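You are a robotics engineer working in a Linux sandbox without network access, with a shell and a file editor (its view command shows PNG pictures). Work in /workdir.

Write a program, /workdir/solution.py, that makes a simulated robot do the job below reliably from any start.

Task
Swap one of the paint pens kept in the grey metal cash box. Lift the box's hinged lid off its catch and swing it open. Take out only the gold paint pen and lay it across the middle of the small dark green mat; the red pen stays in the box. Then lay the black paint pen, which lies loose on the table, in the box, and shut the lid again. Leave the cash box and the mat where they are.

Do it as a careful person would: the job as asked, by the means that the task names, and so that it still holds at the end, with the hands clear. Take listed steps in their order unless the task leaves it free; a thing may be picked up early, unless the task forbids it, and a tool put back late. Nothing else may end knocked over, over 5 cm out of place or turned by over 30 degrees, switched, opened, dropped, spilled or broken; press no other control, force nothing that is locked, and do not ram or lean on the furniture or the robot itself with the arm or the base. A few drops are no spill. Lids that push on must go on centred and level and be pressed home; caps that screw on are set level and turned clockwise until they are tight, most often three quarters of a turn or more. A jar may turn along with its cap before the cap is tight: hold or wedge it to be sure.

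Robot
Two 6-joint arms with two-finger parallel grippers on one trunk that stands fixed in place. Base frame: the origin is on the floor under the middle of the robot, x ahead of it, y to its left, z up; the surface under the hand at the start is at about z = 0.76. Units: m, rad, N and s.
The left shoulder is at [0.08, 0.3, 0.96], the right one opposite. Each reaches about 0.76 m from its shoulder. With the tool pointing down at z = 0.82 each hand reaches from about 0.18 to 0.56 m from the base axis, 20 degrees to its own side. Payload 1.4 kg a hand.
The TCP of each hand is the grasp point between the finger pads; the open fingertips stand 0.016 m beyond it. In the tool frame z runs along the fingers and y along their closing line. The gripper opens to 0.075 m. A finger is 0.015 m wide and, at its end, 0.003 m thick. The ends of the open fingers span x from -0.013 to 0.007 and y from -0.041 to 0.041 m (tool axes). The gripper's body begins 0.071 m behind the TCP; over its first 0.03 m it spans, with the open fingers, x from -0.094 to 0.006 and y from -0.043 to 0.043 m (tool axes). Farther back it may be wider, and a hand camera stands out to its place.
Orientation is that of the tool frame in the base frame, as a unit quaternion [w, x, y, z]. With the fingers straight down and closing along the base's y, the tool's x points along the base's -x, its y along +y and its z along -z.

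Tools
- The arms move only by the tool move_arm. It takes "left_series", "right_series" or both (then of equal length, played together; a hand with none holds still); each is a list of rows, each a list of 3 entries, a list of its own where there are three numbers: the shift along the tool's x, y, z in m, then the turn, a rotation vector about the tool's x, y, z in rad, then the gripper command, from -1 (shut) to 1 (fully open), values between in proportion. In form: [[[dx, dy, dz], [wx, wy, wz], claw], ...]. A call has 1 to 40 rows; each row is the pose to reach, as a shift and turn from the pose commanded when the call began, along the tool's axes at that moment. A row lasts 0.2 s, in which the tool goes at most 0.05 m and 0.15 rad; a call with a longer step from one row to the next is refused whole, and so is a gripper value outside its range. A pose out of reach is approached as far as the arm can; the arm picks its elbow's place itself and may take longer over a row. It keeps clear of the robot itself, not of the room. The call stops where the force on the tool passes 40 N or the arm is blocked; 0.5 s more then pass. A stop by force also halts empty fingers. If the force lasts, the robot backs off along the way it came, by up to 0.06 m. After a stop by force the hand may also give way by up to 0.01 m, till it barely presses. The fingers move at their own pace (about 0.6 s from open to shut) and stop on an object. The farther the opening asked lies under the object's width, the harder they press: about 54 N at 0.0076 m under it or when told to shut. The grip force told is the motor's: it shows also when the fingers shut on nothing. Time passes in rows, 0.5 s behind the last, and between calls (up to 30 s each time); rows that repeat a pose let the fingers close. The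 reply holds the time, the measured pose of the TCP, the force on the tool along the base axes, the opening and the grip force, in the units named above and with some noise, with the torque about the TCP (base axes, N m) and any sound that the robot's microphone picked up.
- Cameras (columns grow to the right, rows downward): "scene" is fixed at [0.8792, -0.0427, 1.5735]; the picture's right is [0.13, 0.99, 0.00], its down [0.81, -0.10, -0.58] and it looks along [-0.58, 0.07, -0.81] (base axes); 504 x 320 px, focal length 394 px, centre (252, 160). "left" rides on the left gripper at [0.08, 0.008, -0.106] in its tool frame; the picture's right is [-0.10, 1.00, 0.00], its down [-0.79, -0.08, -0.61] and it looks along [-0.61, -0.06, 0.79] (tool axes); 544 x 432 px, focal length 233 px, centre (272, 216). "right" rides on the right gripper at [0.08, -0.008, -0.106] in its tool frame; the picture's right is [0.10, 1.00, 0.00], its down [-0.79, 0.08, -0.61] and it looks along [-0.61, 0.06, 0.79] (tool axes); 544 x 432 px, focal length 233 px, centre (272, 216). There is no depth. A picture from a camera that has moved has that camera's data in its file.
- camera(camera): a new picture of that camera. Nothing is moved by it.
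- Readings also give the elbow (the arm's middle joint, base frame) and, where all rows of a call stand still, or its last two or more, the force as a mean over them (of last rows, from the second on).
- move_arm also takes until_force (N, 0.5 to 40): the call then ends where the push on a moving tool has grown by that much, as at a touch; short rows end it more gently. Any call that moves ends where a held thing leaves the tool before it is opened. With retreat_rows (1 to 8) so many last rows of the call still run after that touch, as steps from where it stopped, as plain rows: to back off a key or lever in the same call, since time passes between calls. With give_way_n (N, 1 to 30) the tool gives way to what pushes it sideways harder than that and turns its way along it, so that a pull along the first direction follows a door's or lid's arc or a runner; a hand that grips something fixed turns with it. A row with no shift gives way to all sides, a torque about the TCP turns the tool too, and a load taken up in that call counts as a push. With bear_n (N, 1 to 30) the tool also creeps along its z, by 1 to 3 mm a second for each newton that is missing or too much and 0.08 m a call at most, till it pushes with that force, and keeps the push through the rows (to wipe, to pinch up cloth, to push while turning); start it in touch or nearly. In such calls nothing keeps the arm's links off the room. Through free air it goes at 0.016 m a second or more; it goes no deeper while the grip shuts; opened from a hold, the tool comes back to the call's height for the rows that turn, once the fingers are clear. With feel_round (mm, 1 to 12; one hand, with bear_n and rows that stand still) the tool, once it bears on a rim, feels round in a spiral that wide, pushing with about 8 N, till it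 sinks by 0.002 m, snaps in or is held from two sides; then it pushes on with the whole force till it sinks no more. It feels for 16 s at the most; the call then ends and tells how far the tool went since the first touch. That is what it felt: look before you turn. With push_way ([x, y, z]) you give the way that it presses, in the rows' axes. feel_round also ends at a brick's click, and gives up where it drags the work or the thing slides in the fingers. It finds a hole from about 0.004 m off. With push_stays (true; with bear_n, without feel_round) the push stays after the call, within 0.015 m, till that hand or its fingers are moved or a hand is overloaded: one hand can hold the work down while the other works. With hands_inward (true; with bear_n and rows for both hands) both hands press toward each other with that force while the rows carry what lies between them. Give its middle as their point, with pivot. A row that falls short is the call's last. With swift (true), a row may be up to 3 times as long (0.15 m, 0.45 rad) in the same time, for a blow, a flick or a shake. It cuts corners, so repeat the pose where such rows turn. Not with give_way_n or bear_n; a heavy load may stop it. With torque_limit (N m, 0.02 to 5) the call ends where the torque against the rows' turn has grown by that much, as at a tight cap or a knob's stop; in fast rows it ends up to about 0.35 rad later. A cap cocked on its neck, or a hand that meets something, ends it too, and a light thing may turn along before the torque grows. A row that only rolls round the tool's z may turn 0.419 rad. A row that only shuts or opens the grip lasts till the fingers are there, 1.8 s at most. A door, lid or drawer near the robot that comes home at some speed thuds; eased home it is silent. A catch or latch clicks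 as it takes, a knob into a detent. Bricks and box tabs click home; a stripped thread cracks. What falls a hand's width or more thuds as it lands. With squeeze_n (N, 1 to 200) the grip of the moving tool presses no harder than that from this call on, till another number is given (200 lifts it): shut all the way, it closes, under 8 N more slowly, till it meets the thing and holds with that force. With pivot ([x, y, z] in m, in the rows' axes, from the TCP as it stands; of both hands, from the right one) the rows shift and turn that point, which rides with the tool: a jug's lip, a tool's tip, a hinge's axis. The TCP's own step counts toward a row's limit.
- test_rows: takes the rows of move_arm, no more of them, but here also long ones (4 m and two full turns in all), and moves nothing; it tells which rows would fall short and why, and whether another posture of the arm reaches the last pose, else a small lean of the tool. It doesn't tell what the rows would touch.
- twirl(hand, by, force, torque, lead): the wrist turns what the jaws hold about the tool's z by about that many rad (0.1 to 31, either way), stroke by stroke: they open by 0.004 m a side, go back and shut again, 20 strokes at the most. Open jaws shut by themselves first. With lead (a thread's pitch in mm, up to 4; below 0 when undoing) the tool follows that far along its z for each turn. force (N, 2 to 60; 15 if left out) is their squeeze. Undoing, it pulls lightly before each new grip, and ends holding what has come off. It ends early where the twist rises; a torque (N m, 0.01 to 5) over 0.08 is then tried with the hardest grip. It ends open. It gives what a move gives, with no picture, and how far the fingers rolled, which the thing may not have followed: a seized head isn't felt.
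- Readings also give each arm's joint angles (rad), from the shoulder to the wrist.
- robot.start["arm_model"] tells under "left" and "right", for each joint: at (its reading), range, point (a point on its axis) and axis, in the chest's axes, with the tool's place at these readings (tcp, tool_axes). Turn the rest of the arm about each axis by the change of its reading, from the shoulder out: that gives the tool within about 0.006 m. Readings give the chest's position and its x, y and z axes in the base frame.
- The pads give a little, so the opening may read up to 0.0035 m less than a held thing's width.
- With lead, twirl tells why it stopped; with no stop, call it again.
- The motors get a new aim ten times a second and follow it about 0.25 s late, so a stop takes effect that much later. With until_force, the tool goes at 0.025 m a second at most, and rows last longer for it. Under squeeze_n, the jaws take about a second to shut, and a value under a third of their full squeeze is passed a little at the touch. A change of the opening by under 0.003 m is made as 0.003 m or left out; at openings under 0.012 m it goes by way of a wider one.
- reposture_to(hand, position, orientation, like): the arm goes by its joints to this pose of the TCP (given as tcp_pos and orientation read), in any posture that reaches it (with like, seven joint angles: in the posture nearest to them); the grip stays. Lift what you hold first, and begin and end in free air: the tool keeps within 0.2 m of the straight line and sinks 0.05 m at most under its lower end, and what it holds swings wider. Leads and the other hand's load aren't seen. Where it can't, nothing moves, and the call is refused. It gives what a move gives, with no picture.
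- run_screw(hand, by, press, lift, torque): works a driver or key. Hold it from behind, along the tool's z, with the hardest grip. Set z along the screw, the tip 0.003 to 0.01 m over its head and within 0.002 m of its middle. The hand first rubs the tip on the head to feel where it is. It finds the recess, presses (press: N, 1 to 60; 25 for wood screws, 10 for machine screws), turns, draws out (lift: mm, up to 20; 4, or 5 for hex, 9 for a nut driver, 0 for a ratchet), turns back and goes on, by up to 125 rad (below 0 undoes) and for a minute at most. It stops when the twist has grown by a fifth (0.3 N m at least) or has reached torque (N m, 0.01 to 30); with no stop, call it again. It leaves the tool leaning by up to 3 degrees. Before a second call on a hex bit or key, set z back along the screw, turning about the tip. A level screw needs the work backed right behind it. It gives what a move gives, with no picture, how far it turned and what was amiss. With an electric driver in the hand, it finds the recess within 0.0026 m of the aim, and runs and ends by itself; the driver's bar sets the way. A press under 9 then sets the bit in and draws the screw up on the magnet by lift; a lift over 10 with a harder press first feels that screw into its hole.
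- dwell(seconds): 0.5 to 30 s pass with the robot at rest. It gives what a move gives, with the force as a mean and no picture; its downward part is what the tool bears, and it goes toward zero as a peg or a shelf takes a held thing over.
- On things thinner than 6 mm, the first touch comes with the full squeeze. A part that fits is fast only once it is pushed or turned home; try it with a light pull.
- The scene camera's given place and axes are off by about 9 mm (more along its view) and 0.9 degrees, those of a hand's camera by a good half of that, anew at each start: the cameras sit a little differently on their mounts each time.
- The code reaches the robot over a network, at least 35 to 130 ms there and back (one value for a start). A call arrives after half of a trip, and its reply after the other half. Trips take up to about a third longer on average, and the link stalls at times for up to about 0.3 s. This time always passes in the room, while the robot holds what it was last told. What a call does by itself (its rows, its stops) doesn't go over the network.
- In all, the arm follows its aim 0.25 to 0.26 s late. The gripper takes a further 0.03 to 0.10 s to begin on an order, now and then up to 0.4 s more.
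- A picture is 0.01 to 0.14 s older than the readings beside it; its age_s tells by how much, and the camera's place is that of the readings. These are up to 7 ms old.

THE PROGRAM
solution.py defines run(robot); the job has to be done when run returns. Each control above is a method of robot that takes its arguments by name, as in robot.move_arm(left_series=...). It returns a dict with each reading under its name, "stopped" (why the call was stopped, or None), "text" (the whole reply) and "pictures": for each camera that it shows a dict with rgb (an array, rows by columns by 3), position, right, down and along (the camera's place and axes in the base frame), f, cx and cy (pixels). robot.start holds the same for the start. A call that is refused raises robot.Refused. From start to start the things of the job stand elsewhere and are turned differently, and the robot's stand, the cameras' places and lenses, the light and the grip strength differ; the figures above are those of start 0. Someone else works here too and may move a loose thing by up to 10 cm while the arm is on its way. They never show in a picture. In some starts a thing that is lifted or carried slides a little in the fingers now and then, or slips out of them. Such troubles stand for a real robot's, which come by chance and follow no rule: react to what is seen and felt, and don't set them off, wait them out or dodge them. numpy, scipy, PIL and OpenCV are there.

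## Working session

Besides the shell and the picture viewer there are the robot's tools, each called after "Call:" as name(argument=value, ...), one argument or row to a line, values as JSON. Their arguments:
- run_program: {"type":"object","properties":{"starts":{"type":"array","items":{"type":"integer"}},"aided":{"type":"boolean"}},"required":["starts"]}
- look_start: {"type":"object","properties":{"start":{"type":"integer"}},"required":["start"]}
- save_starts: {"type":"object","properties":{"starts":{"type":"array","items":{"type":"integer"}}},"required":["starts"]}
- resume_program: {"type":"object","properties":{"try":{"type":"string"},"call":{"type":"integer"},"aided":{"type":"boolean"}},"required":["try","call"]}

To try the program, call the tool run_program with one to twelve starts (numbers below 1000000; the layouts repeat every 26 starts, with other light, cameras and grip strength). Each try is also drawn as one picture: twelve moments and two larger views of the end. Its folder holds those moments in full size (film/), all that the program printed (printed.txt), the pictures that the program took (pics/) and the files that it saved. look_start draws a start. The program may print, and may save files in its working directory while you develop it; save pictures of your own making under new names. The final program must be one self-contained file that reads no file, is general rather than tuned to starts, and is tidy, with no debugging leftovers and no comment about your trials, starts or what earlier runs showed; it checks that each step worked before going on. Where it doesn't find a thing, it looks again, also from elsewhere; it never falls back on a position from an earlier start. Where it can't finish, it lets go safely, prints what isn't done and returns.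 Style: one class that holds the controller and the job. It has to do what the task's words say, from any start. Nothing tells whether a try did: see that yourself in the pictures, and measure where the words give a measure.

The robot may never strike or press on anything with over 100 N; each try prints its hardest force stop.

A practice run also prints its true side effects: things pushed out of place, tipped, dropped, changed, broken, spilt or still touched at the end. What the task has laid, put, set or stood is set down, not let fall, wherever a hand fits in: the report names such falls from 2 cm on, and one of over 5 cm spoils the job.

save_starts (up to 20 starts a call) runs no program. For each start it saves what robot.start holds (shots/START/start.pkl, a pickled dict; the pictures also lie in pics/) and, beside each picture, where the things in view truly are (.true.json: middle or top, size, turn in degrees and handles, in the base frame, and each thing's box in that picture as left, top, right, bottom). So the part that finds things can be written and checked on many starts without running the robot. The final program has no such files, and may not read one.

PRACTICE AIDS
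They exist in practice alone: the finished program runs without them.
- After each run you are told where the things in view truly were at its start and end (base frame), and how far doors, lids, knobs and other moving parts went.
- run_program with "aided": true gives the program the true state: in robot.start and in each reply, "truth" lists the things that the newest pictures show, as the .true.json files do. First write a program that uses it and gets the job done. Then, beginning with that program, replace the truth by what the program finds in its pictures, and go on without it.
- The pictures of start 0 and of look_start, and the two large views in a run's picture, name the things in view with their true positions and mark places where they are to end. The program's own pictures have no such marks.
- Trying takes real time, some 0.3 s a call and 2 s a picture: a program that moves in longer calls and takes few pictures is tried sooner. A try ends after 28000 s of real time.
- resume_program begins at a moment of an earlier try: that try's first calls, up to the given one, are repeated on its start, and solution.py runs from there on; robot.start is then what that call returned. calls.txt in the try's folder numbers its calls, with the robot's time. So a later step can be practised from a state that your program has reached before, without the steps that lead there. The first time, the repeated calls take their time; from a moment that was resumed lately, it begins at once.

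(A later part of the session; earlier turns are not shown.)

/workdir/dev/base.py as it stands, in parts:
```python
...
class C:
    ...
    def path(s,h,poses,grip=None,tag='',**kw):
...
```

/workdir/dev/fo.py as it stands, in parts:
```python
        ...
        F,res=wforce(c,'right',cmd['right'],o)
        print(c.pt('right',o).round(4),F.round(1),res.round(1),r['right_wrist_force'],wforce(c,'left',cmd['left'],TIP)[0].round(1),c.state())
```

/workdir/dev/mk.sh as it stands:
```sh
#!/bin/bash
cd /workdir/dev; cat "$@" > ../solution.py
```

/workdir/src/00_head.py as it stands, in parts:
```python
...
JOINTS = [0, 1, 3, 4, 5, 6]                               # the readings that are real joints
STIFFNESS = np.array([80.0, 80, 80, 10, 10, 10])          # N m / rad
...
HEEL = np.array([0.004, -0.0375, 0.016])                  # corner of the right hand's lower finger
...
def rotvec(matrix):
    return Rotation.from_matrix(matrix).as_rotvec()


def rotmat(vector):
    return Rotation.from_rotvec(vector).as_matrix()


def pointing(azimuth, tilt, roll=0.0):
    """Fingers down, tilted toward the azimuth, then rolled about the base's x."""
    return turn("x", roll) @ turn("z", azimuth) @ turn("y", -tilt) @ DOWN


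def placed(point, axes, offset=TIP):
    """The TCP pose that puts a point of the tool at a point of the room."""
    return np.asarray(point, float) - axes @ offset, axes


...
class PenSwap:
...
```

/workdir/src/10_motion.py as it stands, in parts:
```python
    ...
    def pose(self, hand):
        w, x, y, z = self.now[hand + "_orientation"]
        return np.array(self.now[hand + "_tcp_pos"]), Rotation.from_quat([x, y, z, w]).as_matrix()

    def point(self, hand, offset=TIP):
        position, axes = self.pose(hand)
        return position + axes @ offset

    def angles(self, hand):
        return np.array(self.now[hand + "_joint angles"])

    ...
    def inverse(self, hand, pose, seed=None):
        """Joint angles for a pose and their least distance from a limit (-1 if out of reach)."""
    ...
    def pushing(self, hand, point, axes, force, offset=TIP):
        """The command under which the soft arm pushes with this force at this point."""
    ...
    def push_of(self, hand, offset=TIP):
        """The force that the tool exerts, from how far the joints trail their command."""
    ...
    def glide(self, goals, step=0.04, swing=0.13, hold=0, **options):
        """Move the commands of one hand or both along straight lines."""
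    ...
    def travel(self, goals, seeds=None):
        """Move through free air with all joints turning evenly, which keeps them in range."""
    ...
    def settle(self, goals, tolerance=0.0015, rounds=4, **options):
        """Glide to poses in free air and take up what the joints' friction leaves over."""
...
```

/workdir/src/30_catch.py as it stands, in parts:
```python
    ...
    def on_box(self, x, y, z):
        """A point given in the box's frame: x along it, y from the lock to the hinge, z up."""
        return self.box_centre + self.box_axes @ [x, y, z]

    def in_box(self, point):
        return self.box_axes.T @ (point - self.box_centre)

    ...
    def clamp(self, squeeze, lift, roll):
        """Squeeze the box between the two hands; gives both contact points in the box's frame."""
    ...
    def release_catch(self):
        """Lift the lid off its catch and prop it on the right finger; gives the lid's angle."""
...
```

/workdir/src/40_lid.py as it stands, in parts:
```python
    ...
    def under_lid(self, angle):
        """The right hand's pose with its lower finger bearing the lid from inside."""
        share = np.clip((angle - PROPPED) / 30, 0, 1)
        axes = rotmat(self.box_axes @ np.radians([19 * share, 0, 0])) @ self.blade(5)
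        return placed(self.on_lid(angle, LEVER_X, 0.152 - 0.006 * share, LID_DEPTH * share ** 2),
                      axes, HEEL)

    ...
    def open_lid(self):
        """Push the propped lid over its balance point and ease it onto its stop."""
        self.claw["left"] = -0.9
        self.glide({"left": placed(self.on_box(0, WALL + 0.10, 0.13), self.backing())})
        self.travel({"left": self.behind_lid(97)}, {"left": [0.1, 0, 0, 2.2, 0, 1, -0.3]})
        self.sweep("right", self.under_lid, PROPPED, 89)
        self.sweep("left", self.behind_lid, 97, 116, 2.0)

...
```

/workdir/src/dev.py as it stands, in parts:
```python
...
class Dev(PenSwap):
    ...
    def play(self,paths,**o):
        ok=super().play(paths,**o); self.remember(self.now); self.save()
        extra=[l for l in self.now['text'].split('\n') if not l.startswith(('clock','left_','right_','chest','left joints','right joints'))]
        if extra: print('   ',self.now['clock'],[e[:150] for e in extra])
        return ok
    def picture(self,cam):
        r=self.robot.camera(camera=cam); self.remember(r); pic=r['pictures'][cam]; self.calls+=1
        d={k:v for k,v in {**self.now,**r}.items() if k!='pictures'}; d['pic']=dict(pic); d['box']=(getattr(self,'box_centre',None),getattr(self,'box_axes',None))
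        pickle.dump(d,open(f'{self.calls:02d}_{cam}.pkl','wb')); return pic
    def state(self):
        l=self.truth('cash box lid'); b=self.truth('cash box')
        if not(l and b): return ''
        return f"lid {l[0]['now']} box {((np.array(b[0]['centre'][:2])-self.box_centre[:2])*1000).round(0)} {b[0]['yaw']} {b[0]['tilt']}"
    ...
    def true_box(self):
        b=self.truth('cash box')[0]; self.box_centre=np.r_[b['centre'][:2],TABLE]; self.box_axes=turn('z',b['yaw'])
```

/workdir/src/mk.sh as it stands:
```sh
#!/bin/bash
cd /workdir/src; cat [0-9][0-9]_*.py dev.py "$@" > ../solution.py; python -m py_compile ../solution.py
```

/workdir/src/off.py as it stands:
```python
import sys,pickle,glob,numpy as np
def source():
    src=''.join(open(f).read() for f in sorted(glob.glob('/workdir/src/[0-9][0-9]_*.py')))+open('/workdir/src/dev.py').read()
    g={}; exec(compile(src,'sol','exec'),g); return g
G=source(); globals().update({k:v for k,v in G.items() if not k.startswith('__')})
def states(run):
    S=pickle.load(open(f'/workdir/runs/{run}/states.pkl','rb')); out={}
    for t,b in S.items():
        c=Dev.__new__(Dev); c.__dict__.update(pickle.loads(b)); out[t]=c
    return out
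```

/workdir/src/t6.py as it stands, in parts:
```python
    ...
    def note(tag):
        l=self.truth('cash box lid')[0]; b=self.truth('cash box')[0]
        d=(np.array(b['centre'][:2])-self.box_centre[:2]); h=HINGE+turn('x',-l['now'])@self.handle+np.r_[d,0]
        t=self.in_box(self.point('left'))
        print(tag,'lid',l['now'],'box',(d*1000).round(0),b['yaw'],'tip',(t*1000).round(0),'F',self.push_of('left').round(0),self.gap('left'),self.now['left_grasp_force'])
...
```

View /workdir/pics/v.png

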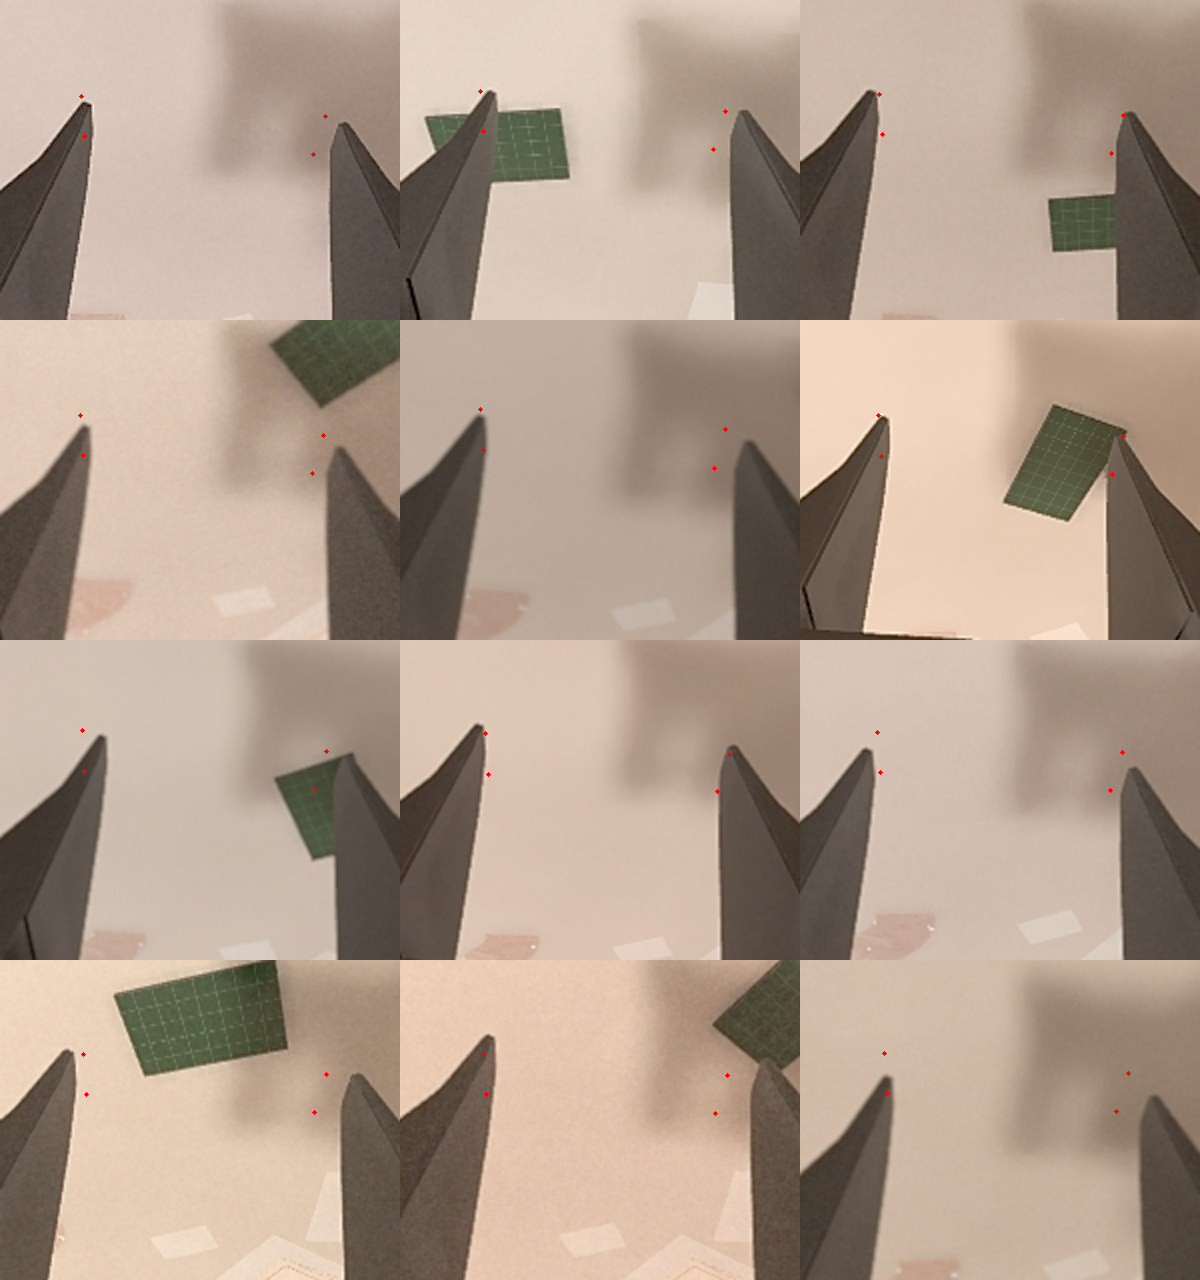

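```bash
cd /workdir/src; cat > t8.py <<'E'
def run(robot):
    self=c=Dev(robot); c.true_box(); c.quiet=True; c.picture('scene')
    c.release_catch(); c.quiet=False; c.note('released')
    c.open_lid()
    c.glide({'right':c.under_lid(55)})
    for tilt,roll in ((5,0),(10,0),(15,0),(15,6),(20,8),(25,10)):
        R=pointing(0,tilt,roll)
        q,m=c.inverse('right',placed(c.on_box(-0.05,-0.008,0.0),R),[0.8,1.2,0,1.0,1,1.5,0.8])
        if m>0.1 and q[3]>0.6: break
    print(tilt,roll,q)
    c.travel({'right':placed(c.on_box(-0.05,-0.03,0.11),R)},{'right':q}); c.picture('right'); c.picture('scene')
    c.claw['right']=0.6
    c.settle({'right':placed(c.on_box(-0.055,-0.008,0.04),R)}); c.picture('right')
    p=c.point('right')
    for i in range(20):
        c.glide({'right':c.pushing('right',p,R,[0,0,-4.0])}); z=c.point('right')[2]; d=p[2]-z; p[2]=z
        print((c.in_box(c.point('right'))*1000).round(1),c.push_of('right').round(1))
        if d<0.0007: break
    c.picture('right'); c.picture('scene'); c.note('')
E
./mk.sh t8.py
```

```text
(no output)
```

Call:
run_program(
  starts=[18,25,9],
  aided=true,
)

```text
start 18: the program crashed; ended at 0 s after 1 calls; force stops 0; side effects: none; picture: runs/042_start18/film.png
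truly, at the start (base frame, m): cash box lid middle [0.52, 0.148, 0.836], turned to -0.0 degrees (shut 0.0, open 105.0); small craft mat middle [0.393, -0.121, 0.761], turned -96.0 degrees; paint pen middle [0.386, -0.03, 0.766], turned -90.0 degrees; cash box middle [0.52, 0.15, 0.786], turned 0.0 degrees; water glass middle [0.35, -0.583, 0.813], turned -90.0 degrees; paint pen cap middle [0.333, -0.031, 0.766], turned -90.0 degrees; ribbon offcut middle [0.69, -0.317, 0.762]; tape backing middle [0.677, -0.193, 0.76], its own corners [[0.68, -0.166, 0.76], [0.653, -0.18, 0.76], [0.674, -0.219, 0.76], [0.701, -0.205, 0.76]], 100% lying open; tape backing middle [0.624, -0.086, 0.76], its own corners [[0.66, -0.066, 0.76], [0.586, -0.07, 0.76], [0.588, -0.106, 0.76], [0.663, -0.102, 0.76]], 100% lying open; paper scrap middle [0.683, -0.452, 0.761], its own corners [[0.729, -0.416, 0.76], [0.624, -0.45, 0.76], [0.636, -0.488, 0.76], [0.741, -0.454, 0.76]], 100% lying open; empty gift bag middle [0.465, -0.665, 0.861]; empty gift bag back handle middle [0.465, -0.648, 1.007], turned -88.0 degrees; packed bath pouf middle [0.696, 0.567, 0.815], turned -86.0 degrees; fern gift bow middle [0.703, 0.541, 0.986], turned -88.0 degrees; body mist bottle middle [0.75, 0.509, 0.855], turned -85.0 degrees; curling ribbon coil middle [0.782, 0.188, 0.772]
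truly, at the end (base frame, m): cash box lid middle [0.52, 0.148, 0.836], turned to -0.0 degrees (shut 0.0, open 105.0); small craft mat middle [0.393, -0.121, 0.761], turned -96.0 degrees; paint pen middle [0.386, -0.03, 0.766], turned -90.0 degrees; cash box middle [0.52, 0.15, 0.786], turned 0.0 degrees; water glass middle [0.35, -0.583, 0.813], turned -90.0 degrees; paint pen cap middle [0.333, -0.031, 0.766], turned -90.0 degrees; ribbon offcut middle [0.69, -0.317, 0.762]; tape backing middle [0.677, -0.193, 0.76], its own corners [[0.68, -0.166, 0.76], [0.653, -0.18, 0.76], [0.674, -0.219, 0.76], [0.701, -0.205, 0.76]], 100% lying open; tape backing middle [0.624, -0.086, 0.76], its own corners [[0.66, -0.066, 0.76], [0.586, -0.07, 0.76], [0.588, -0.106, 0.76], [0.663, -0.102, 0.76]], 100% lying open; paper scrap middle [0.683, -0.452, 0.761], its own corners [[0.729, -0.416, 0.76], [0.624, -0.45, 0.76], [0.636, -0.488, 0.76], [0.741, -0.454, 0.76]], 100% lying open; empty gift bag middle [0.465, -0.665, 0.861]; empty gift bag back handle middle [0.465, -0.648, 1.007], turned -88.0 degrees; packed bath pouf middle [0.696, 0.567, 0.815], turned -86.0 degrees; fern gift bow middle [0.703, 0.541, 0.986], turned -88.0 degrees; body mist bottle middle [0.75, 0.509, 0.855], turned -85.0 degrees; curling ribbon coil middle [0.782, 0.188, 0.772]
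truly, parts that move: cash box lid turns from 0 (shut) to 105 (open) degrees: -0 at the start, -0 to -0 on the way, -0 at the end
Traceback (most recent call last):
  File "solution.py", line 405, in run
    c.release_catch(); c.quiet=False; c.note('released')
    ~~~~~~~~~~~~~~~^^
  File "solution.py", line 284, in release_catch
    self.close_in()
    ~~~~~~~~~~~~~^^
  File "solution.py", line 228, in close_in
    self.travel(both(0.06, 0.10), {"right": [0.2, 0.8, 0, 1.9, -0.5, 0.5, 0.8],
    ~~~~~~~~~~~^^^^^^^^^^^^^^^^^^^^^^^^^^^^^^^^^^^^^^^^^^^^^^^^^^^^^^^^^^^^^^^^
  File "solution.py", line 157, in travel
    raise Unfinished(f"a pose is out of the {hand} arm's reach")
<run_path>.Unfinished: a pose is out of the left arm's reach

start 25: the program crashed; ended at 142 s after 106 calls; force stops 0; side effects: cash box is still touched; cash box lid is still touched; picture: runs/042_start25/film.png
truly, at the start (base frame, m): cash box lid middle [0.57, 0.048, 0.836], turned to -0.0 degrees (shut 0.0, open 105.0); paint pen middle [0.536, 0.033, 0.77], turned -90.0 degrees; small craft mat middle [0.575, -0.329, 0.761], turned 12.0 degrees; paint pen middle [0.436, -0.13, 0.766], turned -90.0 degrees; paint pen cap middle [0.383, -0.131, 0.766], turned -90.0 degrees; 25 dollar hang tag middle [0.388, 0.537, 0.76], turned 177.0 degrees; 35 dollar hang tag middle [0.445, 0.537, 0.76], turned 180.0 degrees; 50 dollar hang tag middle [0.502, 0.537, 0.76], turned -177.0 degrees; paint pen cap middle [0.484, 0.032, 0.77], turned -90.0 degrees; tape backing middle [0.674, -0.186, 0.76], its own corners [[0.71, -0.166, 0.76], [0.636, -0.17, 0.76], [0.638, -0.206, 0.76], [0.713, -0.202, 0.76]], 100% lying open; cash box middle [0.57, 0.05, 0.786], turned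 0.0 degrees; tape backing middle [0.727, -0.293, 0.76], its own corners [[0.73, -0.266, 0.76], [0.703, -0.28, 0.76], [0.724, -0.319, 0.76], [0.751, -0.305, 0.76]], 100% lying open; ribbon offcut middle [0.74, -0.417, 0.762]; water glass middle [0.4, -0.683, 0.813], turned -90.0 degrees; fern gift bow middle [0.753, 0.441, 0.986], turned -88.0 degrees; fern gift bag middle [0.786, 0.451, 0.861]
truly, at the end (base frame, m): cash box lid middle [0.569, 0.04, 0.836], turned to -0.0 degrees (shut 0.0, open 105.0); small craft mat middle [0.575, -0.329, 0.761], turned 12.0 degrees; paint pen middle [0.436, -0.13, 0.766], turned -90.0 degrees; cash box middle [0.569, 0.042, 0.786], turned 1.0 degrees; paint pen middle [0.585, 0.042, 0.77], turned -89.0 degrees; paint pen cap middle [0.532, 0.041, 0.77], turned -89.0 degrees; tape backing middle [0.674, -0.186, 0.76], its own corners [[0.71, -0.166, 0.76], [0.636, -0.17, 0.76], [0.638, -0.206, 0.76], [0.713, -0.202, 0.76]], 100% lying open; tape roll middle [0.761, -0.08, 0.769], turned -90.0 degrees; paint pen cap middle [0.383, -0.131, 0.766], turned -90.0 degrees; 25 dollar price card middle [0.8, -0.023, 0.761], its own corners [[0.793, 0.027, 0.76], [0.76, -0.055, 0.76], [0.807, -0.074, 0.76], [0.841, 0.008, 0.76]], 100% lying open; 35 dollar price card middle [0.805, -0.028, 0.762], its own corners [[0.793, 0.021, 0.761], [0.769, -0.064, 0.761], [0.818, -0.078, 0.76], [0.842, 0.007, 0.761]], 100% lying open; 50 dollar price card middle [0.81, -0.034, 0.762], its own corners [[0.794, 0.015, 0.762], [0.776, -0.072, 0.761], [0.826, -0.082, 0.76], [0.844, 0.005, 0.761]], 100% lying open; tape backing middle [0.727, -0.293, 0.76], its own corners [[0.73, -0.266, 0.76], [0.703, -0.28, 0.76], [0.724, -0.319, 0.76], [0.751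, -0.305, 0.76]], 100% lying open; leaflet middle [0.826, -0.196, 0.761], its own corners [[0.916, -0.177, 0.76], [0.778, -0.118, 0.76], [0.737, -0.215, 0.76], [0.874, -0.274, 0.76]], 100% lying open; leaflet middle [0.828, -0.2, 0.762], its own corners [[0.919, -0.189, 0.761], [0.787, -0.118, 0.761], [0.737, -0.211, 0.761], [0.869, -0.282, 0.761]], 100% lying open; cellophane sleeve middle [0.824, -0.212, 0.76], its own corners [[0.94, -0.197, 0.76], [0.772, -0.108, 0.76], [0.708, -0.227, 0.76], [0.876, -0.316, 0.76]], 100% lying open
truly, parts that move: cash box lid turns from 0 (shut) to 105 (open) degrees: -0 at the start, -0 to 2.1 on the way, -0 at the end
 the arm was blocked (hand on something outside); the commanded pose is now the measured one']
    92.4 ['stops so far: 9', 'stopped in row 11 (right hand): the arm was blocked (hand on something outside); the commanded pose is now the measured one']
    95.1 ['stops so far: 10', 'stopped in row 8 (right hand): the arm was blocked (hand on something outside); the commanded pose is now the measured one']
    96.7 ['stops so far: 10']
    97.5 ['stops so far: 10']
    98.2 ['stops so far: 10']
    99.0 ['stops so far: 10']
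    99.7 ['stops so far: 10']
    101.7 ['stops so far: 10']
    105.1 ['stops so far: 10']
    105.8 ['stops so far: 10']
    106.6 ['stops so far: 10']
    107.3 ['stops so far: 10']
    108.4 ['stops so far: 10']
    109.5 ['stops so far: 10']
    110.3 ['stops so far: 10']
    111.1 ['stops so far: 10']
    111.9 ['stops so far: 10']
    112.6 ['stops so far: 10']
    113.4 ['stops so far: 10']
    114.1 ['stops so far: 10']
    114.9 ['stops so far: 10']
    116.5 ['stops so far: 10']
    118.0 ['stops so far: 10']
    119.4 ['stops so far: 10']
    120.5 ['stops so far: 10']
    122.2 ['stops so far: 11', 'stopped in row 3 (right hand): the arm was blocked (hand on something outside); the commanded pose is now the measured one']
    125.7 ['stops so far: 12', 'stopped in row 12 (right hand): the arm was blocked (hand on something outside); the commanded pose is now the measured one']
    129.4 ['stops so far: 13', 'stopped in row 11 (right hand): the arm was blocked (hand on something outside); the commanded pose is now the measured one']
    132.1 ['stops so far: 14', 'stopped in row 8 (right hand): the arm was blocked (hand on something outside); the commanded pose is now the measured one']
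    133.6 ['stops so far: 14']
    134.4 ['stops so far: 14']
    135.1 ['stops so far: 14']
    135.9 ['stops so far: 14']
    136.6 ['stops so far: 14']
    138.6 ['stops so far: 14']
    142.0 ['stops so far: 14']
Traceback (most recent call last):
  File "solution.py", line 405, in run
    c.release_catch(); c.quiet=False; c.note('released')
    ~~~~~~~~~~~~~~~^^
  File "solution.py", line 295, in release_catch
    raise Unfinished("the lid does not come off its catch")
<run_path>.Unfinished: the lid does not come off its catch

start 9: the program ran to its end; ended at 55 s after 45 calls; force stops 0; side effects: cash box is still touched; picture: runs/042_start9/film.png
truly, at the start (base frame, m): cash box lid middle [0.47, 0.048, 0.836], turned to -0.0 degrees (shut 0.0, open 105.0); small craft mat middle [0.437, -0.3, 0.761], turned -70.0 degrees; paint pen middle [0.336, -0.13, 0.766], turned -90.0 degrees; paint pen cap middle [0.283, -0.131, 0.766], turned -90.0 degrees; tape backing middle [0.574, -0.186, 0.76], its own corners [[0.61, -0.166, 0.76], [0.536, -0.17, 0.76], [0.538, -0.206, 0.76], [0.613, -0.202, 0.76]], 100% lying open; tape backing middle [0.627, -0.293, 0.76], its own corners [[0.63, -0.266, 0.76], [0.603, -0.28, 0.76], [0.624, -0.319, 0.76], [0.651, -0.305, 0.76]], 100% lying open; 50 dollar hang tag middle [0.402, 0.537, 0.76], turned -177.0 degrees; 35 dollar hang tag middle [0.345, 0.537, 0.76], turned 180.0 degrees; cash box middle [0.47, 0.05, 0.786], turned 0.0 degrees; ribbon offcut middle [0.64, -0.417, 0.762]; fern gift bow middle [0.653, 0.441, 0.986], turned -88.0 degrees; body mist bottle middle [0.7, 0.409, 0.855], turned -85.0 degrees; fern gift bag middle [0.686, 0.451, 0.861]; bottle cap middle [0.694, 0.484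, 0.914], turned -83.0 degrees; shower gel bottle middle [0.694, 0.484, 0.837], turned -83.0 degrees; cellophane sleeve middle [0.724, -0.212, 0.76], its own corners [[0.84, -0.197, 0.76], [0.672, -0.108, 0.76], [0.608, -0.227, 0.76], [0.776, -0.316, 0.76]], 100% lying open
truly, at the end (base frame, m): cash box lid middle [0.47, 0.179, 0.894], turned to 105.0 degrees (shut 0.0, open 105.0); paint pen middle [0.439, 0.031, 0.77], turned -89.0 degrees; small craft mat middle [0.437, -0.3, 0.761], turned -70.0 degrees; paint pen middle [0.336, -0.13, 0.766], turned -90.0 degrees; cash box top [0.473, 0.049, 0.764], turned 1.0 degrees; paint pen cap middle [0.436, 0.047, 0.77], turned -89.0 degrees; paint pen cap middle [0.387, 0.029, 0.77], turned -89.0 degrees; cash box middle [0.473, 0.049, 0.786], turned 1.0 degrees; paint pen middle [0.488, 0.049, 0.77], turned -89.0 degrees; paint pen cap middle [0.283, -0.131, 0.766], turned -90.0 degrees; tape roll middle [0.661, -0.08, 0.769], turned -90.0 degrees; tape backing middle [0.574, -0.186, 0.76], its own corners [[0.61, -0.166, 0.76], [0.536, -0.17, 0.76], [0.538, -0.206, 0.76], [0.613, -0.202, 0.76]], 100% lying open; fern gift bow middle [0.653, 0.441, 0.986], turned -88.0 degrees; body mist bottle middle [0.7, 0.409, 0.855], turned -85.0 degrees; fern gift bag middle [0.686, 0.451, 0.861]; 50 dollar hang tag middle [0.402, 0.537, 0.76], turned -177.0 degrees
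truly, parts that move: cash box lid turns from 0 (shut) to 105 (open) degrees: -0 at the start, -0 to 105 on the way, 105 at the end
27.4 released R [ -9.  -64.7  82.9] [0.1 1.5 2.8] L [-11.  83.  44.] [ 0. -1. -0.] lid 11.9 box [ 2. -2.] 1.0 0
39.7 sweep right 89 R [ -8.4 105.6 204.6] [ 0.1  0.7 -0.4] L [-19. 133. 188.] [ 1. -1. -1.] lid 97.4 box [ 3. -1.] 1.0 0
42.3 sweep left 116 R [ -8.5 105.7 204.9] [ 0.2  0.7 -0.4] L [-19. 172. 171.] [-0.  0.  1.] lid 105.0 box [ 3. -1.] 1.0 0
5 0 [0.7261 1.1604 0.     0.8347 1.0811 1.6286 0.7242]
[-56.8 -11.3  30.9] [-0.4 -0.3 -1.7]
[-56.7 -11.4  23.8] [-0.3 -0.2 -2.1]
[-57.5 -11.8  16.8] [-0.2 -0.2 -2.2]
[-57.2 -11.4   9.4] [-0. -0. -2.]
[-57.  -11.    7.6] [ 0.4  0.4 -3.7]
[-57.  -11.1   7.5] [ 0.5  0.6 -4.2]
54.5  R [-63.9 -48.6   7.4] [ 0.3 -0.  -4.2] L [-20. 173. 170.] [ 0. -0.  0.] lid 105.0 box [ 3. -1.] 1.0 0
```

```bash
cd /workdir; grep -v "stops so far: [0-9]*'\]" runs/042_start25/printed.txt | cut -c1-140 | head -8; cat > /tmp/a.py <<'E'
import sys; sys.path.insert(0,'/workdir/src')
from off import *
S=states('042_start25')
for t,c in list(S.items())[:45]:
    P,A=c.pose('right'); p,a=c.aim['right']
    print(t,'R',(c.in_box(c.point('right',HEEL))*1000).round(0),c.push_of('right',HEEL).round(0),'lag',round(np.linalg.norm(p-P),3),round(np.linalg.norm(rotvec(a@A.T)),2),'L',(c.in_box(c.point('left'))*1000).round(0),c.push_of('left').round(0),c.state(),'STOP' if c.now['stopped'] else '')
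print(c.angles('right'))
E
python /tmp/a.py
```

```text
    26.2 ['stops so far: 1', 'stopped in row 3 (right hand): the arm was blocked (hand on something outside); the commanded pose is now the 
    28.7 ['stops so far: 2', 'stopped in row 6 (right hand): the arm was blocked (hand on something outside); the commanded pose is now the 
    54.0 ['stops so far: 3', 'stopped in row 3 (right hand): the arm was blocked (hand on something outside); the commanded pose is now the 
    57.1 ['stops so far: 4', 'stopped in row 10 (right hand): the arm was blocked (hand on something outside); the commanded pose is now the
    60.1 ['stops so far: 5', 'stopped in row 10 (right hand): the arm was blocked (hand on something outside); the commanded pose is now the
    62.8 ['stops so far: 6', 'stopped in row 8 (right hand): the arm was blocked (hand on something outside); the commanded pose is now the 
    85.5 ['stops so far: 7', 'stopped in row 3 (right hand): the arm was blocked (hand on something outside); the commanded pose is now the 
    89.2 ['stops so far: 8', 'stopped in row 12 (right hand): the arm was blocked (hand on something outside); the commanded pose is now the
3.4 R [  -9. -147.  104.] [-0.  1.  0.] lag 0.004 0.02 L [ -8. 144. 112.] [0. 0. 1.] lid -0.0 box [0. 0.] 0.0 0 
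4.5 R [  -7. -127.   45.] [ 0.  1. -0.] lag 0.005 0.0 L [ -7. 126.  52.] [ 0. -1.  0.] lid -0.0 box [0. 0.] 0.0 0 
5.4 R [  -7. -108.   48.] [ 0.  1. -1.] lag 0.008 0.02 L [-13. 108.  36.] [ 0. -0.  1.] lid -0.0 box [0. 0.] 0.0 0 
6.2 R [  -7. -107.   41.] [ 0.  1. -1.] lag 0.008 0.02 L [ -8. 107.  46.] [ 0. -1.  0.] lid -0.0 box [0. 0.] 0.0 0 
7.2 R [-11. -98.  43.] [-0.  0. -0.] lag 0.002 0.01 L [-12.  99.  47.] [ 0. -1.  0.] lid -0.0 box [0. 0.] 0.0 0 
8.2 R [-14. -89.  45.] [-0.  0. -0.] lag 0.002 0.0 L [-14.  91.  43.] [ 1. -1.  0.] lid -0.0 box [0. 0.] 0.0 0 
9.0 R [-14. -81.  46.] [ 0.  1. -0.] lag 0.004 0.0 L [-13.  84.  42.] [ 1. -1.  0.] lid -0.0 box [0. 0.] 0.0 0 
9.8 R [-14. -78.  47.] [ 1.  2. -0.] lag 0.007 0.01 L [-11.  81.  42.] [ 1. -2. -0.] lid -0.0 box [0. 0.] 0.0 0 
10.6 R [-14. -77.  47.] [ 1.  4. -1.] lag 0.01 0.01 L [-10.  80.  43.] [ 1. -3. -1.] lid -0.0 box [0. 0.] 0.0 0 
11.3 R [-14. -76.  46.] [ 1.  6. -1.] lag 0.016 0.03 L [-11.  79.  43.] [ 1. -5. -1.] lid -0.0 box [0. 0.] 0.0 0 
12.1 R [-14. -76.  46.] [ 1.  6. -1.] lag 0.017 0.03 L [-10.  79.  43.] [ 0. -5. -1.] lid -0.0 box [0. 0.] 0.0 0 
13.1 R [ -9. -81.  45.] [ 1.  1. -0.] lag 0.005 0.01 L [-10.  81.  43.] [-0. -0. -0.] lid -0.0 box [0. 0.] 0.0 0 
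14.2 R [ -8. -79.  52.] [0. 0. 3.] lag 0.017 0.05 L [-10.  81.  43.] [-0. -1. -0.] lid -0.0 box [1. 0.] 0.0 0 
15.0 R [ -8. -79.  56.] [0. 0. 2.] lag 0.024 0.06 L [-10.  81.  43.] [-0. -1. -0.] lid -0.0 box [1. 0.] 0.0 0 
15.7 R [ -7. -80.  63.] [0. 0. 2.] lag 0.022 0.04 L [-10.  81.  43.] [-0. -1. -0.] lid -0.0 box [1. 0.] 1.0 0 
16.5 R [ -7. -79.  64.] [-0. -0.  2.] lag 0.027 0.05 L [-10.  81.  43.] [-0. -1. -0.] lid 0.1 box [1. 0.] 1.0 0 
17.2 R [ -7. -79.  64.] [-0.  0.  3.] lag 0.028 0.05 L [-10.  81.  44.] [-0. -1. -0.] lid 0.1 box [1. 0.] 1.0 0 
18.4 R [ -8. -76.  65.] [-0.  7.  2.] lag 0.041 0.09 L [-11.  78.  46.] [-0. -7. -1.] lid 0.0 box [1. 0.] 1.0 0 
19.6 R [ -9. -73.  65.] [-1. 14.  2.] lag 0.066 0.16 L [-9. 72. 57.] [  1. -14.  -4.] lid 0.0 box [1. 0.] 1.0 0 
20.9 R [ -7. -71.  67.] [ 1. 16.  1.] lag 0.075 0.2 L [-9. 71. 56.] [  2. -16.  -4.] lid 0.3 box [1. 0.] 1.0 0 
22.2 R [ -5. -70.  70.] [ 1. 17.  0.] lag 0.084 0.25 L [-9. 72. 56.] [  2. -16.  -4.] lid 1.1 box [1. 0.] 1.0 0 
23.4 R [ -2. -71.  71.] [ 2. 15. -0.] lag 0.084 0.26 L [-9. 73. 55.] [  1. -14.  -4.] lid 1.7 box [2. 0.] 1.0 0 
24.6 R [  0. -71.  73.] [ 2. 12.  0.] lag 0.08 0.25 L [-7. 73. 53.] [  0. -11.  -3.] lid 2.1 box [ 2. -1.] 2.0 0 
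26.2 R [ -1. -79.  65.] [0. 0. 0.] lag 0.0 0.0 L [-6. 76. 54.] [0. 0. 0.] lid -0.0 box [ 2. -1.] 2.0 0 STOP
28.7 R [ -3. -80.  62.] [0. 0. 0.] lag 0.0 0.0 L [-6. 76. 55.] [0. 0. 0.] lid -0.0 box [ 2. -1.] 2.0 0 STOP
30.3 R [ -2. -76.  67.] [-2.  1.  5.] lag 0.048 0.14 L [-8. 77. 52.] [ 0. -2. -1.] lid 0.0 box [ 2. -1.] 2.0 0 
31.0 R [ -2. -77.  67.] [-3.  0.  6.] lag 0.052 0.14 L [-8. 77. 52.] [ 0. -2. -1.] lid 0.2 box [ 2. -1.] 2.0 0 
31.8 R [ -2. -77.  67.] [-3.  0.  6.] lag 0.052 0.14 L [-8. 77. 52.] [ 0. -2. -1.] lid 0.2 box [ 2. -1.] 2.0 0 
32.5 R [ -2. -77.  67.] [-3.  0.  6.] lag 0.052 0.14 L [-8. 77. 52.] [ 0. -2. -1.] lid 0.2 box [ 2. -1.] 2.0 0 
33.3 R [ -2. -77.  67.] [-3.  0.  6.] lag 0.052 0.14 L [-8. 77. 52.] [ 0. -2. -1.] lid 0.2 box [ 2. -1.] 2.0 0 
35.2 R [ -1. -75.  59.] [ 4.  3. -6.] lag 0.02 0.04 L [-6. 78. 53.] [-0.  0. -1.] lid -0.0 box [ 2. -1.] 1.0 0 
38.6 R [ -2. -78.  44.] [-1.  0. -1.] lag 0.007 0.02 L [-6. 78. 53.] [ 0. -0. -1.] lid -0.0 box [2. 0.] 1.0 0 
39.4 R [ -2. -76.  45.] [-1.  3. -1.] lag 0.014 0.04 L [-7. 78. 51.] [-1. -2. -1.] lid -0.0 box [2. 0.] 1.0 0 
40.2 R [ -2. -76.  45.] [-1.  3. -1.] lag 0.014 0.03 L [-8. 77. 49.] [-0. -3. -1.] lid -0.0 box [2. 0.] 1.0 0 
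41.0 R [ -3. -76.  45.] [-1.  5. -1.] lag 0.021 0.05 L [-8. 76. 51.] [-0. -5. -1.] lid -0.0 box [2. 0.] 1.0 0 
41.8 R [ -3. -75.  45.] [-1.  5. -1.] lag 0.021 0.05 L [-7. 76. 51.] [ 0. -5. -2.] lid -0.0 box [2. 0.] 1.0 0 
42.7 R [ -2. -78.  45.] [-1. -1. -1.] lag 0.007 0.02 L [-5. 78. 51.] [ 0. -1. -1.] lid -0.0 box [2. 0.] 1.0 0 
43.9 R [ -3. -78.  52.] [-0.  0.  2.] lag 0.017 0.04 L [-5. 79. 51.] [ 0. -1. -1.] lid -0.0 box [2. 0.] 2.0 0 
44.8 R [ -3. -78.  54.] [-0.  0.  2.] lag 0.026 0.04 L [-5. 79. 51.] [ 0. -1. -1.] lid -0.0 box [2. 0.] 2.0 0 
45.6 R [ -2. -78.  59.] [-0.  0.  1.] lag 0.024 0.04 L [-5. 79. 51.] [ 0. -1. -1.] lid -0.0 box [2. 0.] 2.0 0 
46.3 R [ -3. -79.  65.] [-0.  0.  1.] lag 0.022 0.04 L [-5. 79. 51.] [ 0. -1. -1.] lid 0.2 box [3. 0.] 2.0 0 
47.1 R [ -3. -79.  65.] [-1.  0.  1.] lag 0.028 0.04 L [-5. 79. 51.] [ 0. -1. -1.] lid 0.1 box [2. 0.] 2.0 0 
48.5 R [ -5. -74.  65.] [-1. 10.  1.] lag 0.051 0.11 L [-7. 74. 54.] [  1. -10.  -2.] lid 0.1 box [2. 0.] 1.0 0 
49.8 R [ -7. -70.  66.] [-1. 19.  1.] lag 0.084 0.19 L [-9. 68. 62.] [  1. -20.  -5.] lid 0.0 box [2. 0.] 1.0 0 
51.2 R [ -5. -69.  69.] [ 0. 21.  0.] lag 0.097 0.26 L [-8. 68. 62.] [  2. -21.  -5.] lid 0.3 box [2. 0.] 2.0 0 
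[ 0.23   0.99   0.     1.377 -0.188  0.576  0.824]
```

```bash
cd /workdir; cat > /tmp/a.py <<'E'
import sys; sys.path.insert(0,'/workdir/src')
from off import *
for run,t0,t1 in(('042_start25',17,29),('042_start25',47,58),('042_start9',15,27)):
  S=states(run); print(run)
  for t,c in S.items():
    if not t0<t<t1: continue
    P,A=c.pose('right'); p,a=c.aim['right']
    cam=P+A@[0.095,-0.008,-0.122]
    q=c.angles('right'); qa=c.inverse('right',c.aim['right'])[0]
    print(t,(c.in_box(c.point('right',HEEL))*1000).round(0),'roll',np.degrees(np.arcsin(-A[2,0])).round(0),'pitch',np.degrees(np.arcsin(-A[2,2])).round(0),'az',np.degrees(np.arctan2(A[1,2],A[0,2])).round(0),'cam z',round(cam[2]-0.76,3),'tau',(STIFFNESS*(qa-q)[JOINTS]).round(1),c.state()[:9])
E
python /tmp/a.py; ls runs/042_start25/film
```

```text
042_start25
17.2 [ -7. -79.  64.] roll 0.0 pitch 14.0 az 80.0 cam z 0.125 tau [ 0.3 -3.6 -0.5 -0.  -0.2  0.1] lid 0.1 b
18.4 [ -8. -76.  65.] roll 1.0 pitch 14.0 az 80.0 cam z 0.125 tau [ 3.9 -2.9 -1.1 -0.2 -0.4  0.3] lid 0.0 b
19.6 [ -9. -73.  65.] roll 1.0 pitch 14.0 az 80.0 cam z 0.126 tau [ 7.4 -2.7 -1.9 -0.3 -0.7  0.4] lid 0.0 b
20.9 [ -7. -71.  67.] roll 12.0 pitch 19.0 az 75.0 cam z 0.121 tau [ 8.2 -2.9 -0.8 -0.7 -1.   0.4] lid 0.3 b
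22.2 [ -5. -70.  70.] roll 21.0 pitch 23.0 az 68.0 cam z 0.116 tau [ 8.4 -3.  -1.  -0.9 -1.3  0.3] lid 1.1 b
23.4 [ -2. -71.  71.] roll 30.0 pitch 27.0 az 60.0 cam z 0.11 tau [ 7.4 -2.7 -0.9 -1.1 -1.4  0.4] lid 1.7 b
24.6 [  0. -71.  73.] roll 37.0 pitch 30.0 az 50.0 cam z 0.106 tau [ 6.2 -2.5 -0.9 -1.1 -1.4  0.4] lid 2.1 b
26.2 [ -1. -79.  65.] roll 41.0 pitch 33.0 az 39.0 cam z 0.096 tau [ 0.   0.1 -0.1  0.  -0.   0. ] lid -0.0 
28.7 [ -3. -80.  62.] roll 42.0 pitch 33.0 az 38.0 cam z 0.092 tau [ 0.  0. -0.  0.  0.  0.] lid -0.0 
042_start25
47.1 [ -3. -79.  65.] roll 1.0 pitch 13.0 az 80.0 cam z 0.124 tau [ 0.4 -4.7  1.1  0.1 -0.2 -0. ] lid 0.1 b
48.5 [ -5. -74.  65.] roll 1.0 pitch 13.0 az 80.0 cam z 0.124 tau [ 5.3 -4.  -0.1 -0.1 -0.4  0.2] lid 0.1 b
49.8 [ -7. -70.  66.] roll 1.0 pitch 13.0 az 80.0 cam z 0.124 tau [10.  -4.1 -1.  -0.2 -0.7  0.3] lid 0.0 b
51.2 [ -5. -69.  69.] roll 12.0 pitch 18.0 az 75.0 cam z 0.12 tau [10.9 -3.9 -1.1 -0.6 -1.2  0.4] lid 0.3 b
52.3 [ -3. -67.  71.] roll 22.0 pitch 22.0 az 68.0 cam z 0.114 tau [11.1 -3.6 -1.7 -0.9 -1.7  0.4] lid 1.2 b
54.0 [  0. -79.  63.] roll 30.0 pitch 28.0 az 57.0 cam z 0.105 tau [ 0.1 -0.1  0.2 -0.   0.   0. ] lid -0.0 
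57.1 [ -2. -79.  59.] roll 35.0 pitch 31.0 az 50.0 cam z 0.095 tau [ 0.1 -0.   0.  -0.   0.  -0. ] lid -0.0 
042_start9
15.8 [-10. -85.  51.] roll -0.0 pitch 14.0 az 80.0 cam z 0.113 tau [-0.1 -2.1 -0.6 -0.2 -0.2  0.1] lid -0.0 
16.6 [ -9. -85.  56.] roll 0.0 pitch 14.0 az 80.0 cam z 0.118 tau [ 0.1 -1.9 -0.5 -0.3 -0.1  0.1] lid 0.0 b
17.4 [ -9. -86.  57.] roll -0.0 pitch 14.0 az 80.0 cam z 0.12 tau [ 0.1 -2.9 -0.3 -0.3 -0.2  0.2] lid 0.1 b
18.5 [-11. -83.  57.] roll -0.0 pitch 14.0 az 80.0 cam z 0.12 tau [ 3.3 -2.4 -1.  -0.5 -0.3  0.3] lid 0.1 b
19.5 [-11. -81.  57.] roll -0.0 pitch 14.0 az 80.0 cam z 0.12 tau [ 5.9 -2.6 -1.7 -0.6 -0.6  0.5] lid 0.0 b
20.9 [-11. -80.  57.] roll 11.0 pitch 20.0 az 76.0 cam z 0.115 tau [ 6.3 -2.7 -1.5 -1.  -1.   0.4] lid 1.0 b
22.1 [-12. -68.  72.] roll 21.0 pitch 22.0 az 71.0 cam z 0.117 tau [ 5.5 -1.7 -0.9 -1.1 -0.9  0.2] lid 9.4 b
23.3 [-10. -67.  90.] roll 23.0 pitch 21.0 az 70.0 cam z 0.128 tau [ 0.8 -1.8 -1.1 -0.4 -0.3  0.1] lid 15.8 
24.3 [ -9. -70. 101.] roll 23.0 pitch 22.0 az 69.0 cam z 0.142 tau [-0.2 -2.2 -1.1 -0.2 -0.1 -0. ] lid 18.8 
25.6 [ -4. -68.  88.] roll 26.0 pitch 24.0 az 65.0 cam z 0.13 tau [ 1.   0.3 -0.7 -0.3 -0.2 -0. ] lid 15.7 
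00_0s.png
01_5s.png
02_21s.png
03_32s.png
04_44s.png
05_57s.png
06_75s.png
07_89s.png
08_102s.png
09_113s.png
10_134s.png
11_142s.png
```

```bash
cd /workdir; cat > /tmp/a.py <<'E'
import sys,re; sys.path.insert(0,'/workdir/src')
from off import *
S=states('042_start25'); T=list(S)
calls={26.2:(15*.55,3,41),28.7:(15*.35,4.5,41),54.0:(17,3,30),57.1:(14,3,36),60.1:(11,3,41),62.8:(7,4.5,41),
 24.6:(15*.7,3,36),23.4:(15*.85,3,30),52.3:(20,3,22),51.2:(20,3,12),49.8:(20,3.5,0),30.3:(2,4.5,41)}
for t,a in sorted(calls.items()):
    prev=S[T[T.index(t)-1]]; c=S[t]
    prev.front,prev.rear=c.front.copy(),c.rear.copy(); prev.quiet=True
    got={}
    prev.play=lambda paths,**o: got.update(paths)
    a0=prev.aim['right']; m0=prev.pose('right'); prev.clamp(*a); path=got['right']
    m=re.search(r'row (\d+)',c.now['text']); row=int(m.group(1)) if c.now['stopped'] else len(path)
    p,r=path[row-1]; P,A=c.pose('right')
    d=lambda u,v:(round(float(np.linalg.norm(u[0]-v[0])),3),round(float(np.linalg.norm(rotvec(u[1]@v[1].T))),2))
    print(t,'STOP' if c.now['stopped'] else '    ',row,len(path),'lag0',d(a0,m0),'lag',d((p,r),(P,A)),'cmd moved',d((p,r),a0),'tool moved',d((P,A),m0),'dt',round(t-T[T.index(t)-1],1),c.now['right_wrist_force'])
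print(S[26.2].now['text'])
E
python /tmp/a.py
```

```text
23.4      3 3 lag0 (0.084, 0.25) lag (0.084, 0.26) cmd moved (0.007, 0.19) tool moved (0.006, 0.2) dt 1.2 [6.4, -12.1, -0.7]
24.6      3 3 lag0 (0.084, 0.26) lag (0.08, 0.25) cmd moved (0.008, 0.18) tool moved (0.005, 0.17) dt 1.2 [6.2, -10.6, -1.9]
26.2 STOP 3 3 lag0 (0.08, 0.25) lag (0.083, 0.26) cmd moved (0.011, 0.19) tool moved (0.012, 0.19) dt 1.6 [-0.9, -1.7, -1.4]
28.7 STOP 6 6 lag0 (0.0, 0.0) lag (0.074, 0.23) cmd moved (0.071, 0.23) tool moved (0.003, 0.01) dt 2.5 [-0.3, -0.7, 0.7]
30.3      5 5 lag0 (0.0, 0.0) lag (0.048, 0.14) cmd moved (0.054, 0.17) tool moved (0.005, 0.03) dt 1.6 [2.4, -1.2, -6.1]
49.8      4 4 lag0 (0.051, 0.11) lag (0.084, 0.19) cmd moved (0.04, 0.09) tool moved (0.004, 0.01) dt 1.3 [-1.0, -18.9, -5.8]
51.2      4 4 lag0 (0.084, 0.19) lag (0.097, 0.26) cmd moved (0.022, 0.22) tool moved (0.009, 0.22) dt 1.4 [8.7, -18.9, -6.0]
52.3      3 3 lag0 (0.097, 0.26) lag (0.109, 0.31) cmd moved (0.019, 0.19) tool moved (0.008, 0.2) dt 1.1 [9.1, -20.0, -5.2]
54.0 STOP 3 3 lag0 (0.109, 0.31) lag (0.12, 0.38) cmd moved (0.007, 0.19) tool moved (0.011, 0.23) dt 1.7 [-0.2, -1.3, -0.3]
57.1 STOP 10 10 lag0 (0.0, 0.0) lag (0.117, 0.34) cmd moved (0.117, 0.29) tool moved (0.009, 0.13) dt 3.1 [-2.8, -2.5, 0.3]
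60.1 STOP 10 10 lag0 (0.0, 0.0) lag (0.106, 0.31) cmd moved (0.11, 0.23) tool moved (0.006, 0.17) dt 3.0 [-1.3, -3.3, -0.1]
62.8 STOP 8 8 lag0 (0.0, 0.0) lag (0.086, 0.25) cmd moved (0.086, 0.26) tool moved (0.001, 0.02) dt 2.7 [-0.2, 0.2, -1.0]
clock: 26.2
left_tcp_pos: [0.5638, 0.1375, 0.8258]
left_orientation: [0.328, 0.627, -0.624, 0.332]
left_wrist_force: [0.3, 1.0, 0.1]
left_torque: [0.02, 0.0, 0.02]
left_finger_gap: 0.075
left_grasp_force: 0.0
left_joint angles: [0.0, 1.216, 0.0, 0.976, 0.935, 0.6, 1.583]
left_elbow: [0.328, 0.2999, 1.0509]
right_tcp_pos: [0.5528, -0.0068, 0.8552]
right_orientation: [0.372, -0.007, 0.881, 0.293]
right_wrist_force: [-0.9, -1.7, -1.4]
right_torque: [-0.14, 0.05, -0.06]
right_finger_gap: 0.075
right_grasp_force: 0.1
right_joint angles: [0.443, 0.707, 0.0, 1.707, -0.248, 1.379, 0.529]
right_elbow: [0.2329, -0.2178, 1.161]
left joints allow a turn about the tool's z of: [0.873, -0.349]
right joints allow a turn about the tool's z of: [1.396, -2.618]
chest position: [-0.0, -0.0002, 0.9601]
chest axes: [[1.0, 0.0, 0.0], [0.0, 1.0, 0.0], [0.0, 0.0, 1.0]]
stops so far: 1
stopped in row 3 (right hand): the arm was blocked (hand on something outside); the commanded pose is now the measured one
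```

```bash
cd /workdir/src; cat > t9.py <<'E'
def run(robot):
    self=c=Dev(robot); c.claw['right']=-1
    R=pointing(0,20); p=np.array([0.52,-0.33,0.76])
    c.travel({'right':placed(p+[0,0,0.03],R)}); c.settle({'right':placed(p+[0,0,0.005],R)})
    def go(F,rows,still=False):
        goal=c.pushing('right',p,R,[0,0,-F]); a=c.aim['right']
        w=rotvec(a[1].T@goal[1]); t=c.now['clock']
        ok=PenSwap.play(c,{'right':[(a[0]+(goal[0]-a[0])*(i+1)/rows,a[1]@rotmat(w*(i+1)/rows)) for i in range(rows)]})
        P,A=c.pose('right')
        return f"{'ok' if ok else 'STOP'+c.now['text'].split('row ')[-1][:2]}({np.linalg.norm(goal[0]-P):.3f},{np.linalg.norm(rotvec(goal[1]@A.T)):.2f})",ok
    for rows in (1,2,3,6):
        out=[]
        for F in range(4,34,2):
            s,ok=go(F,rows); out.append(s)
            if not ok: break
        print(rows,out[-5:],F)
        c.glide({'right':placed(p+[0,0,0.01],R)}); c.settle({'right':placed(p+[0,0,0.005],R)})
E
./mk.sh t9.py
```

```text
(no output)
```

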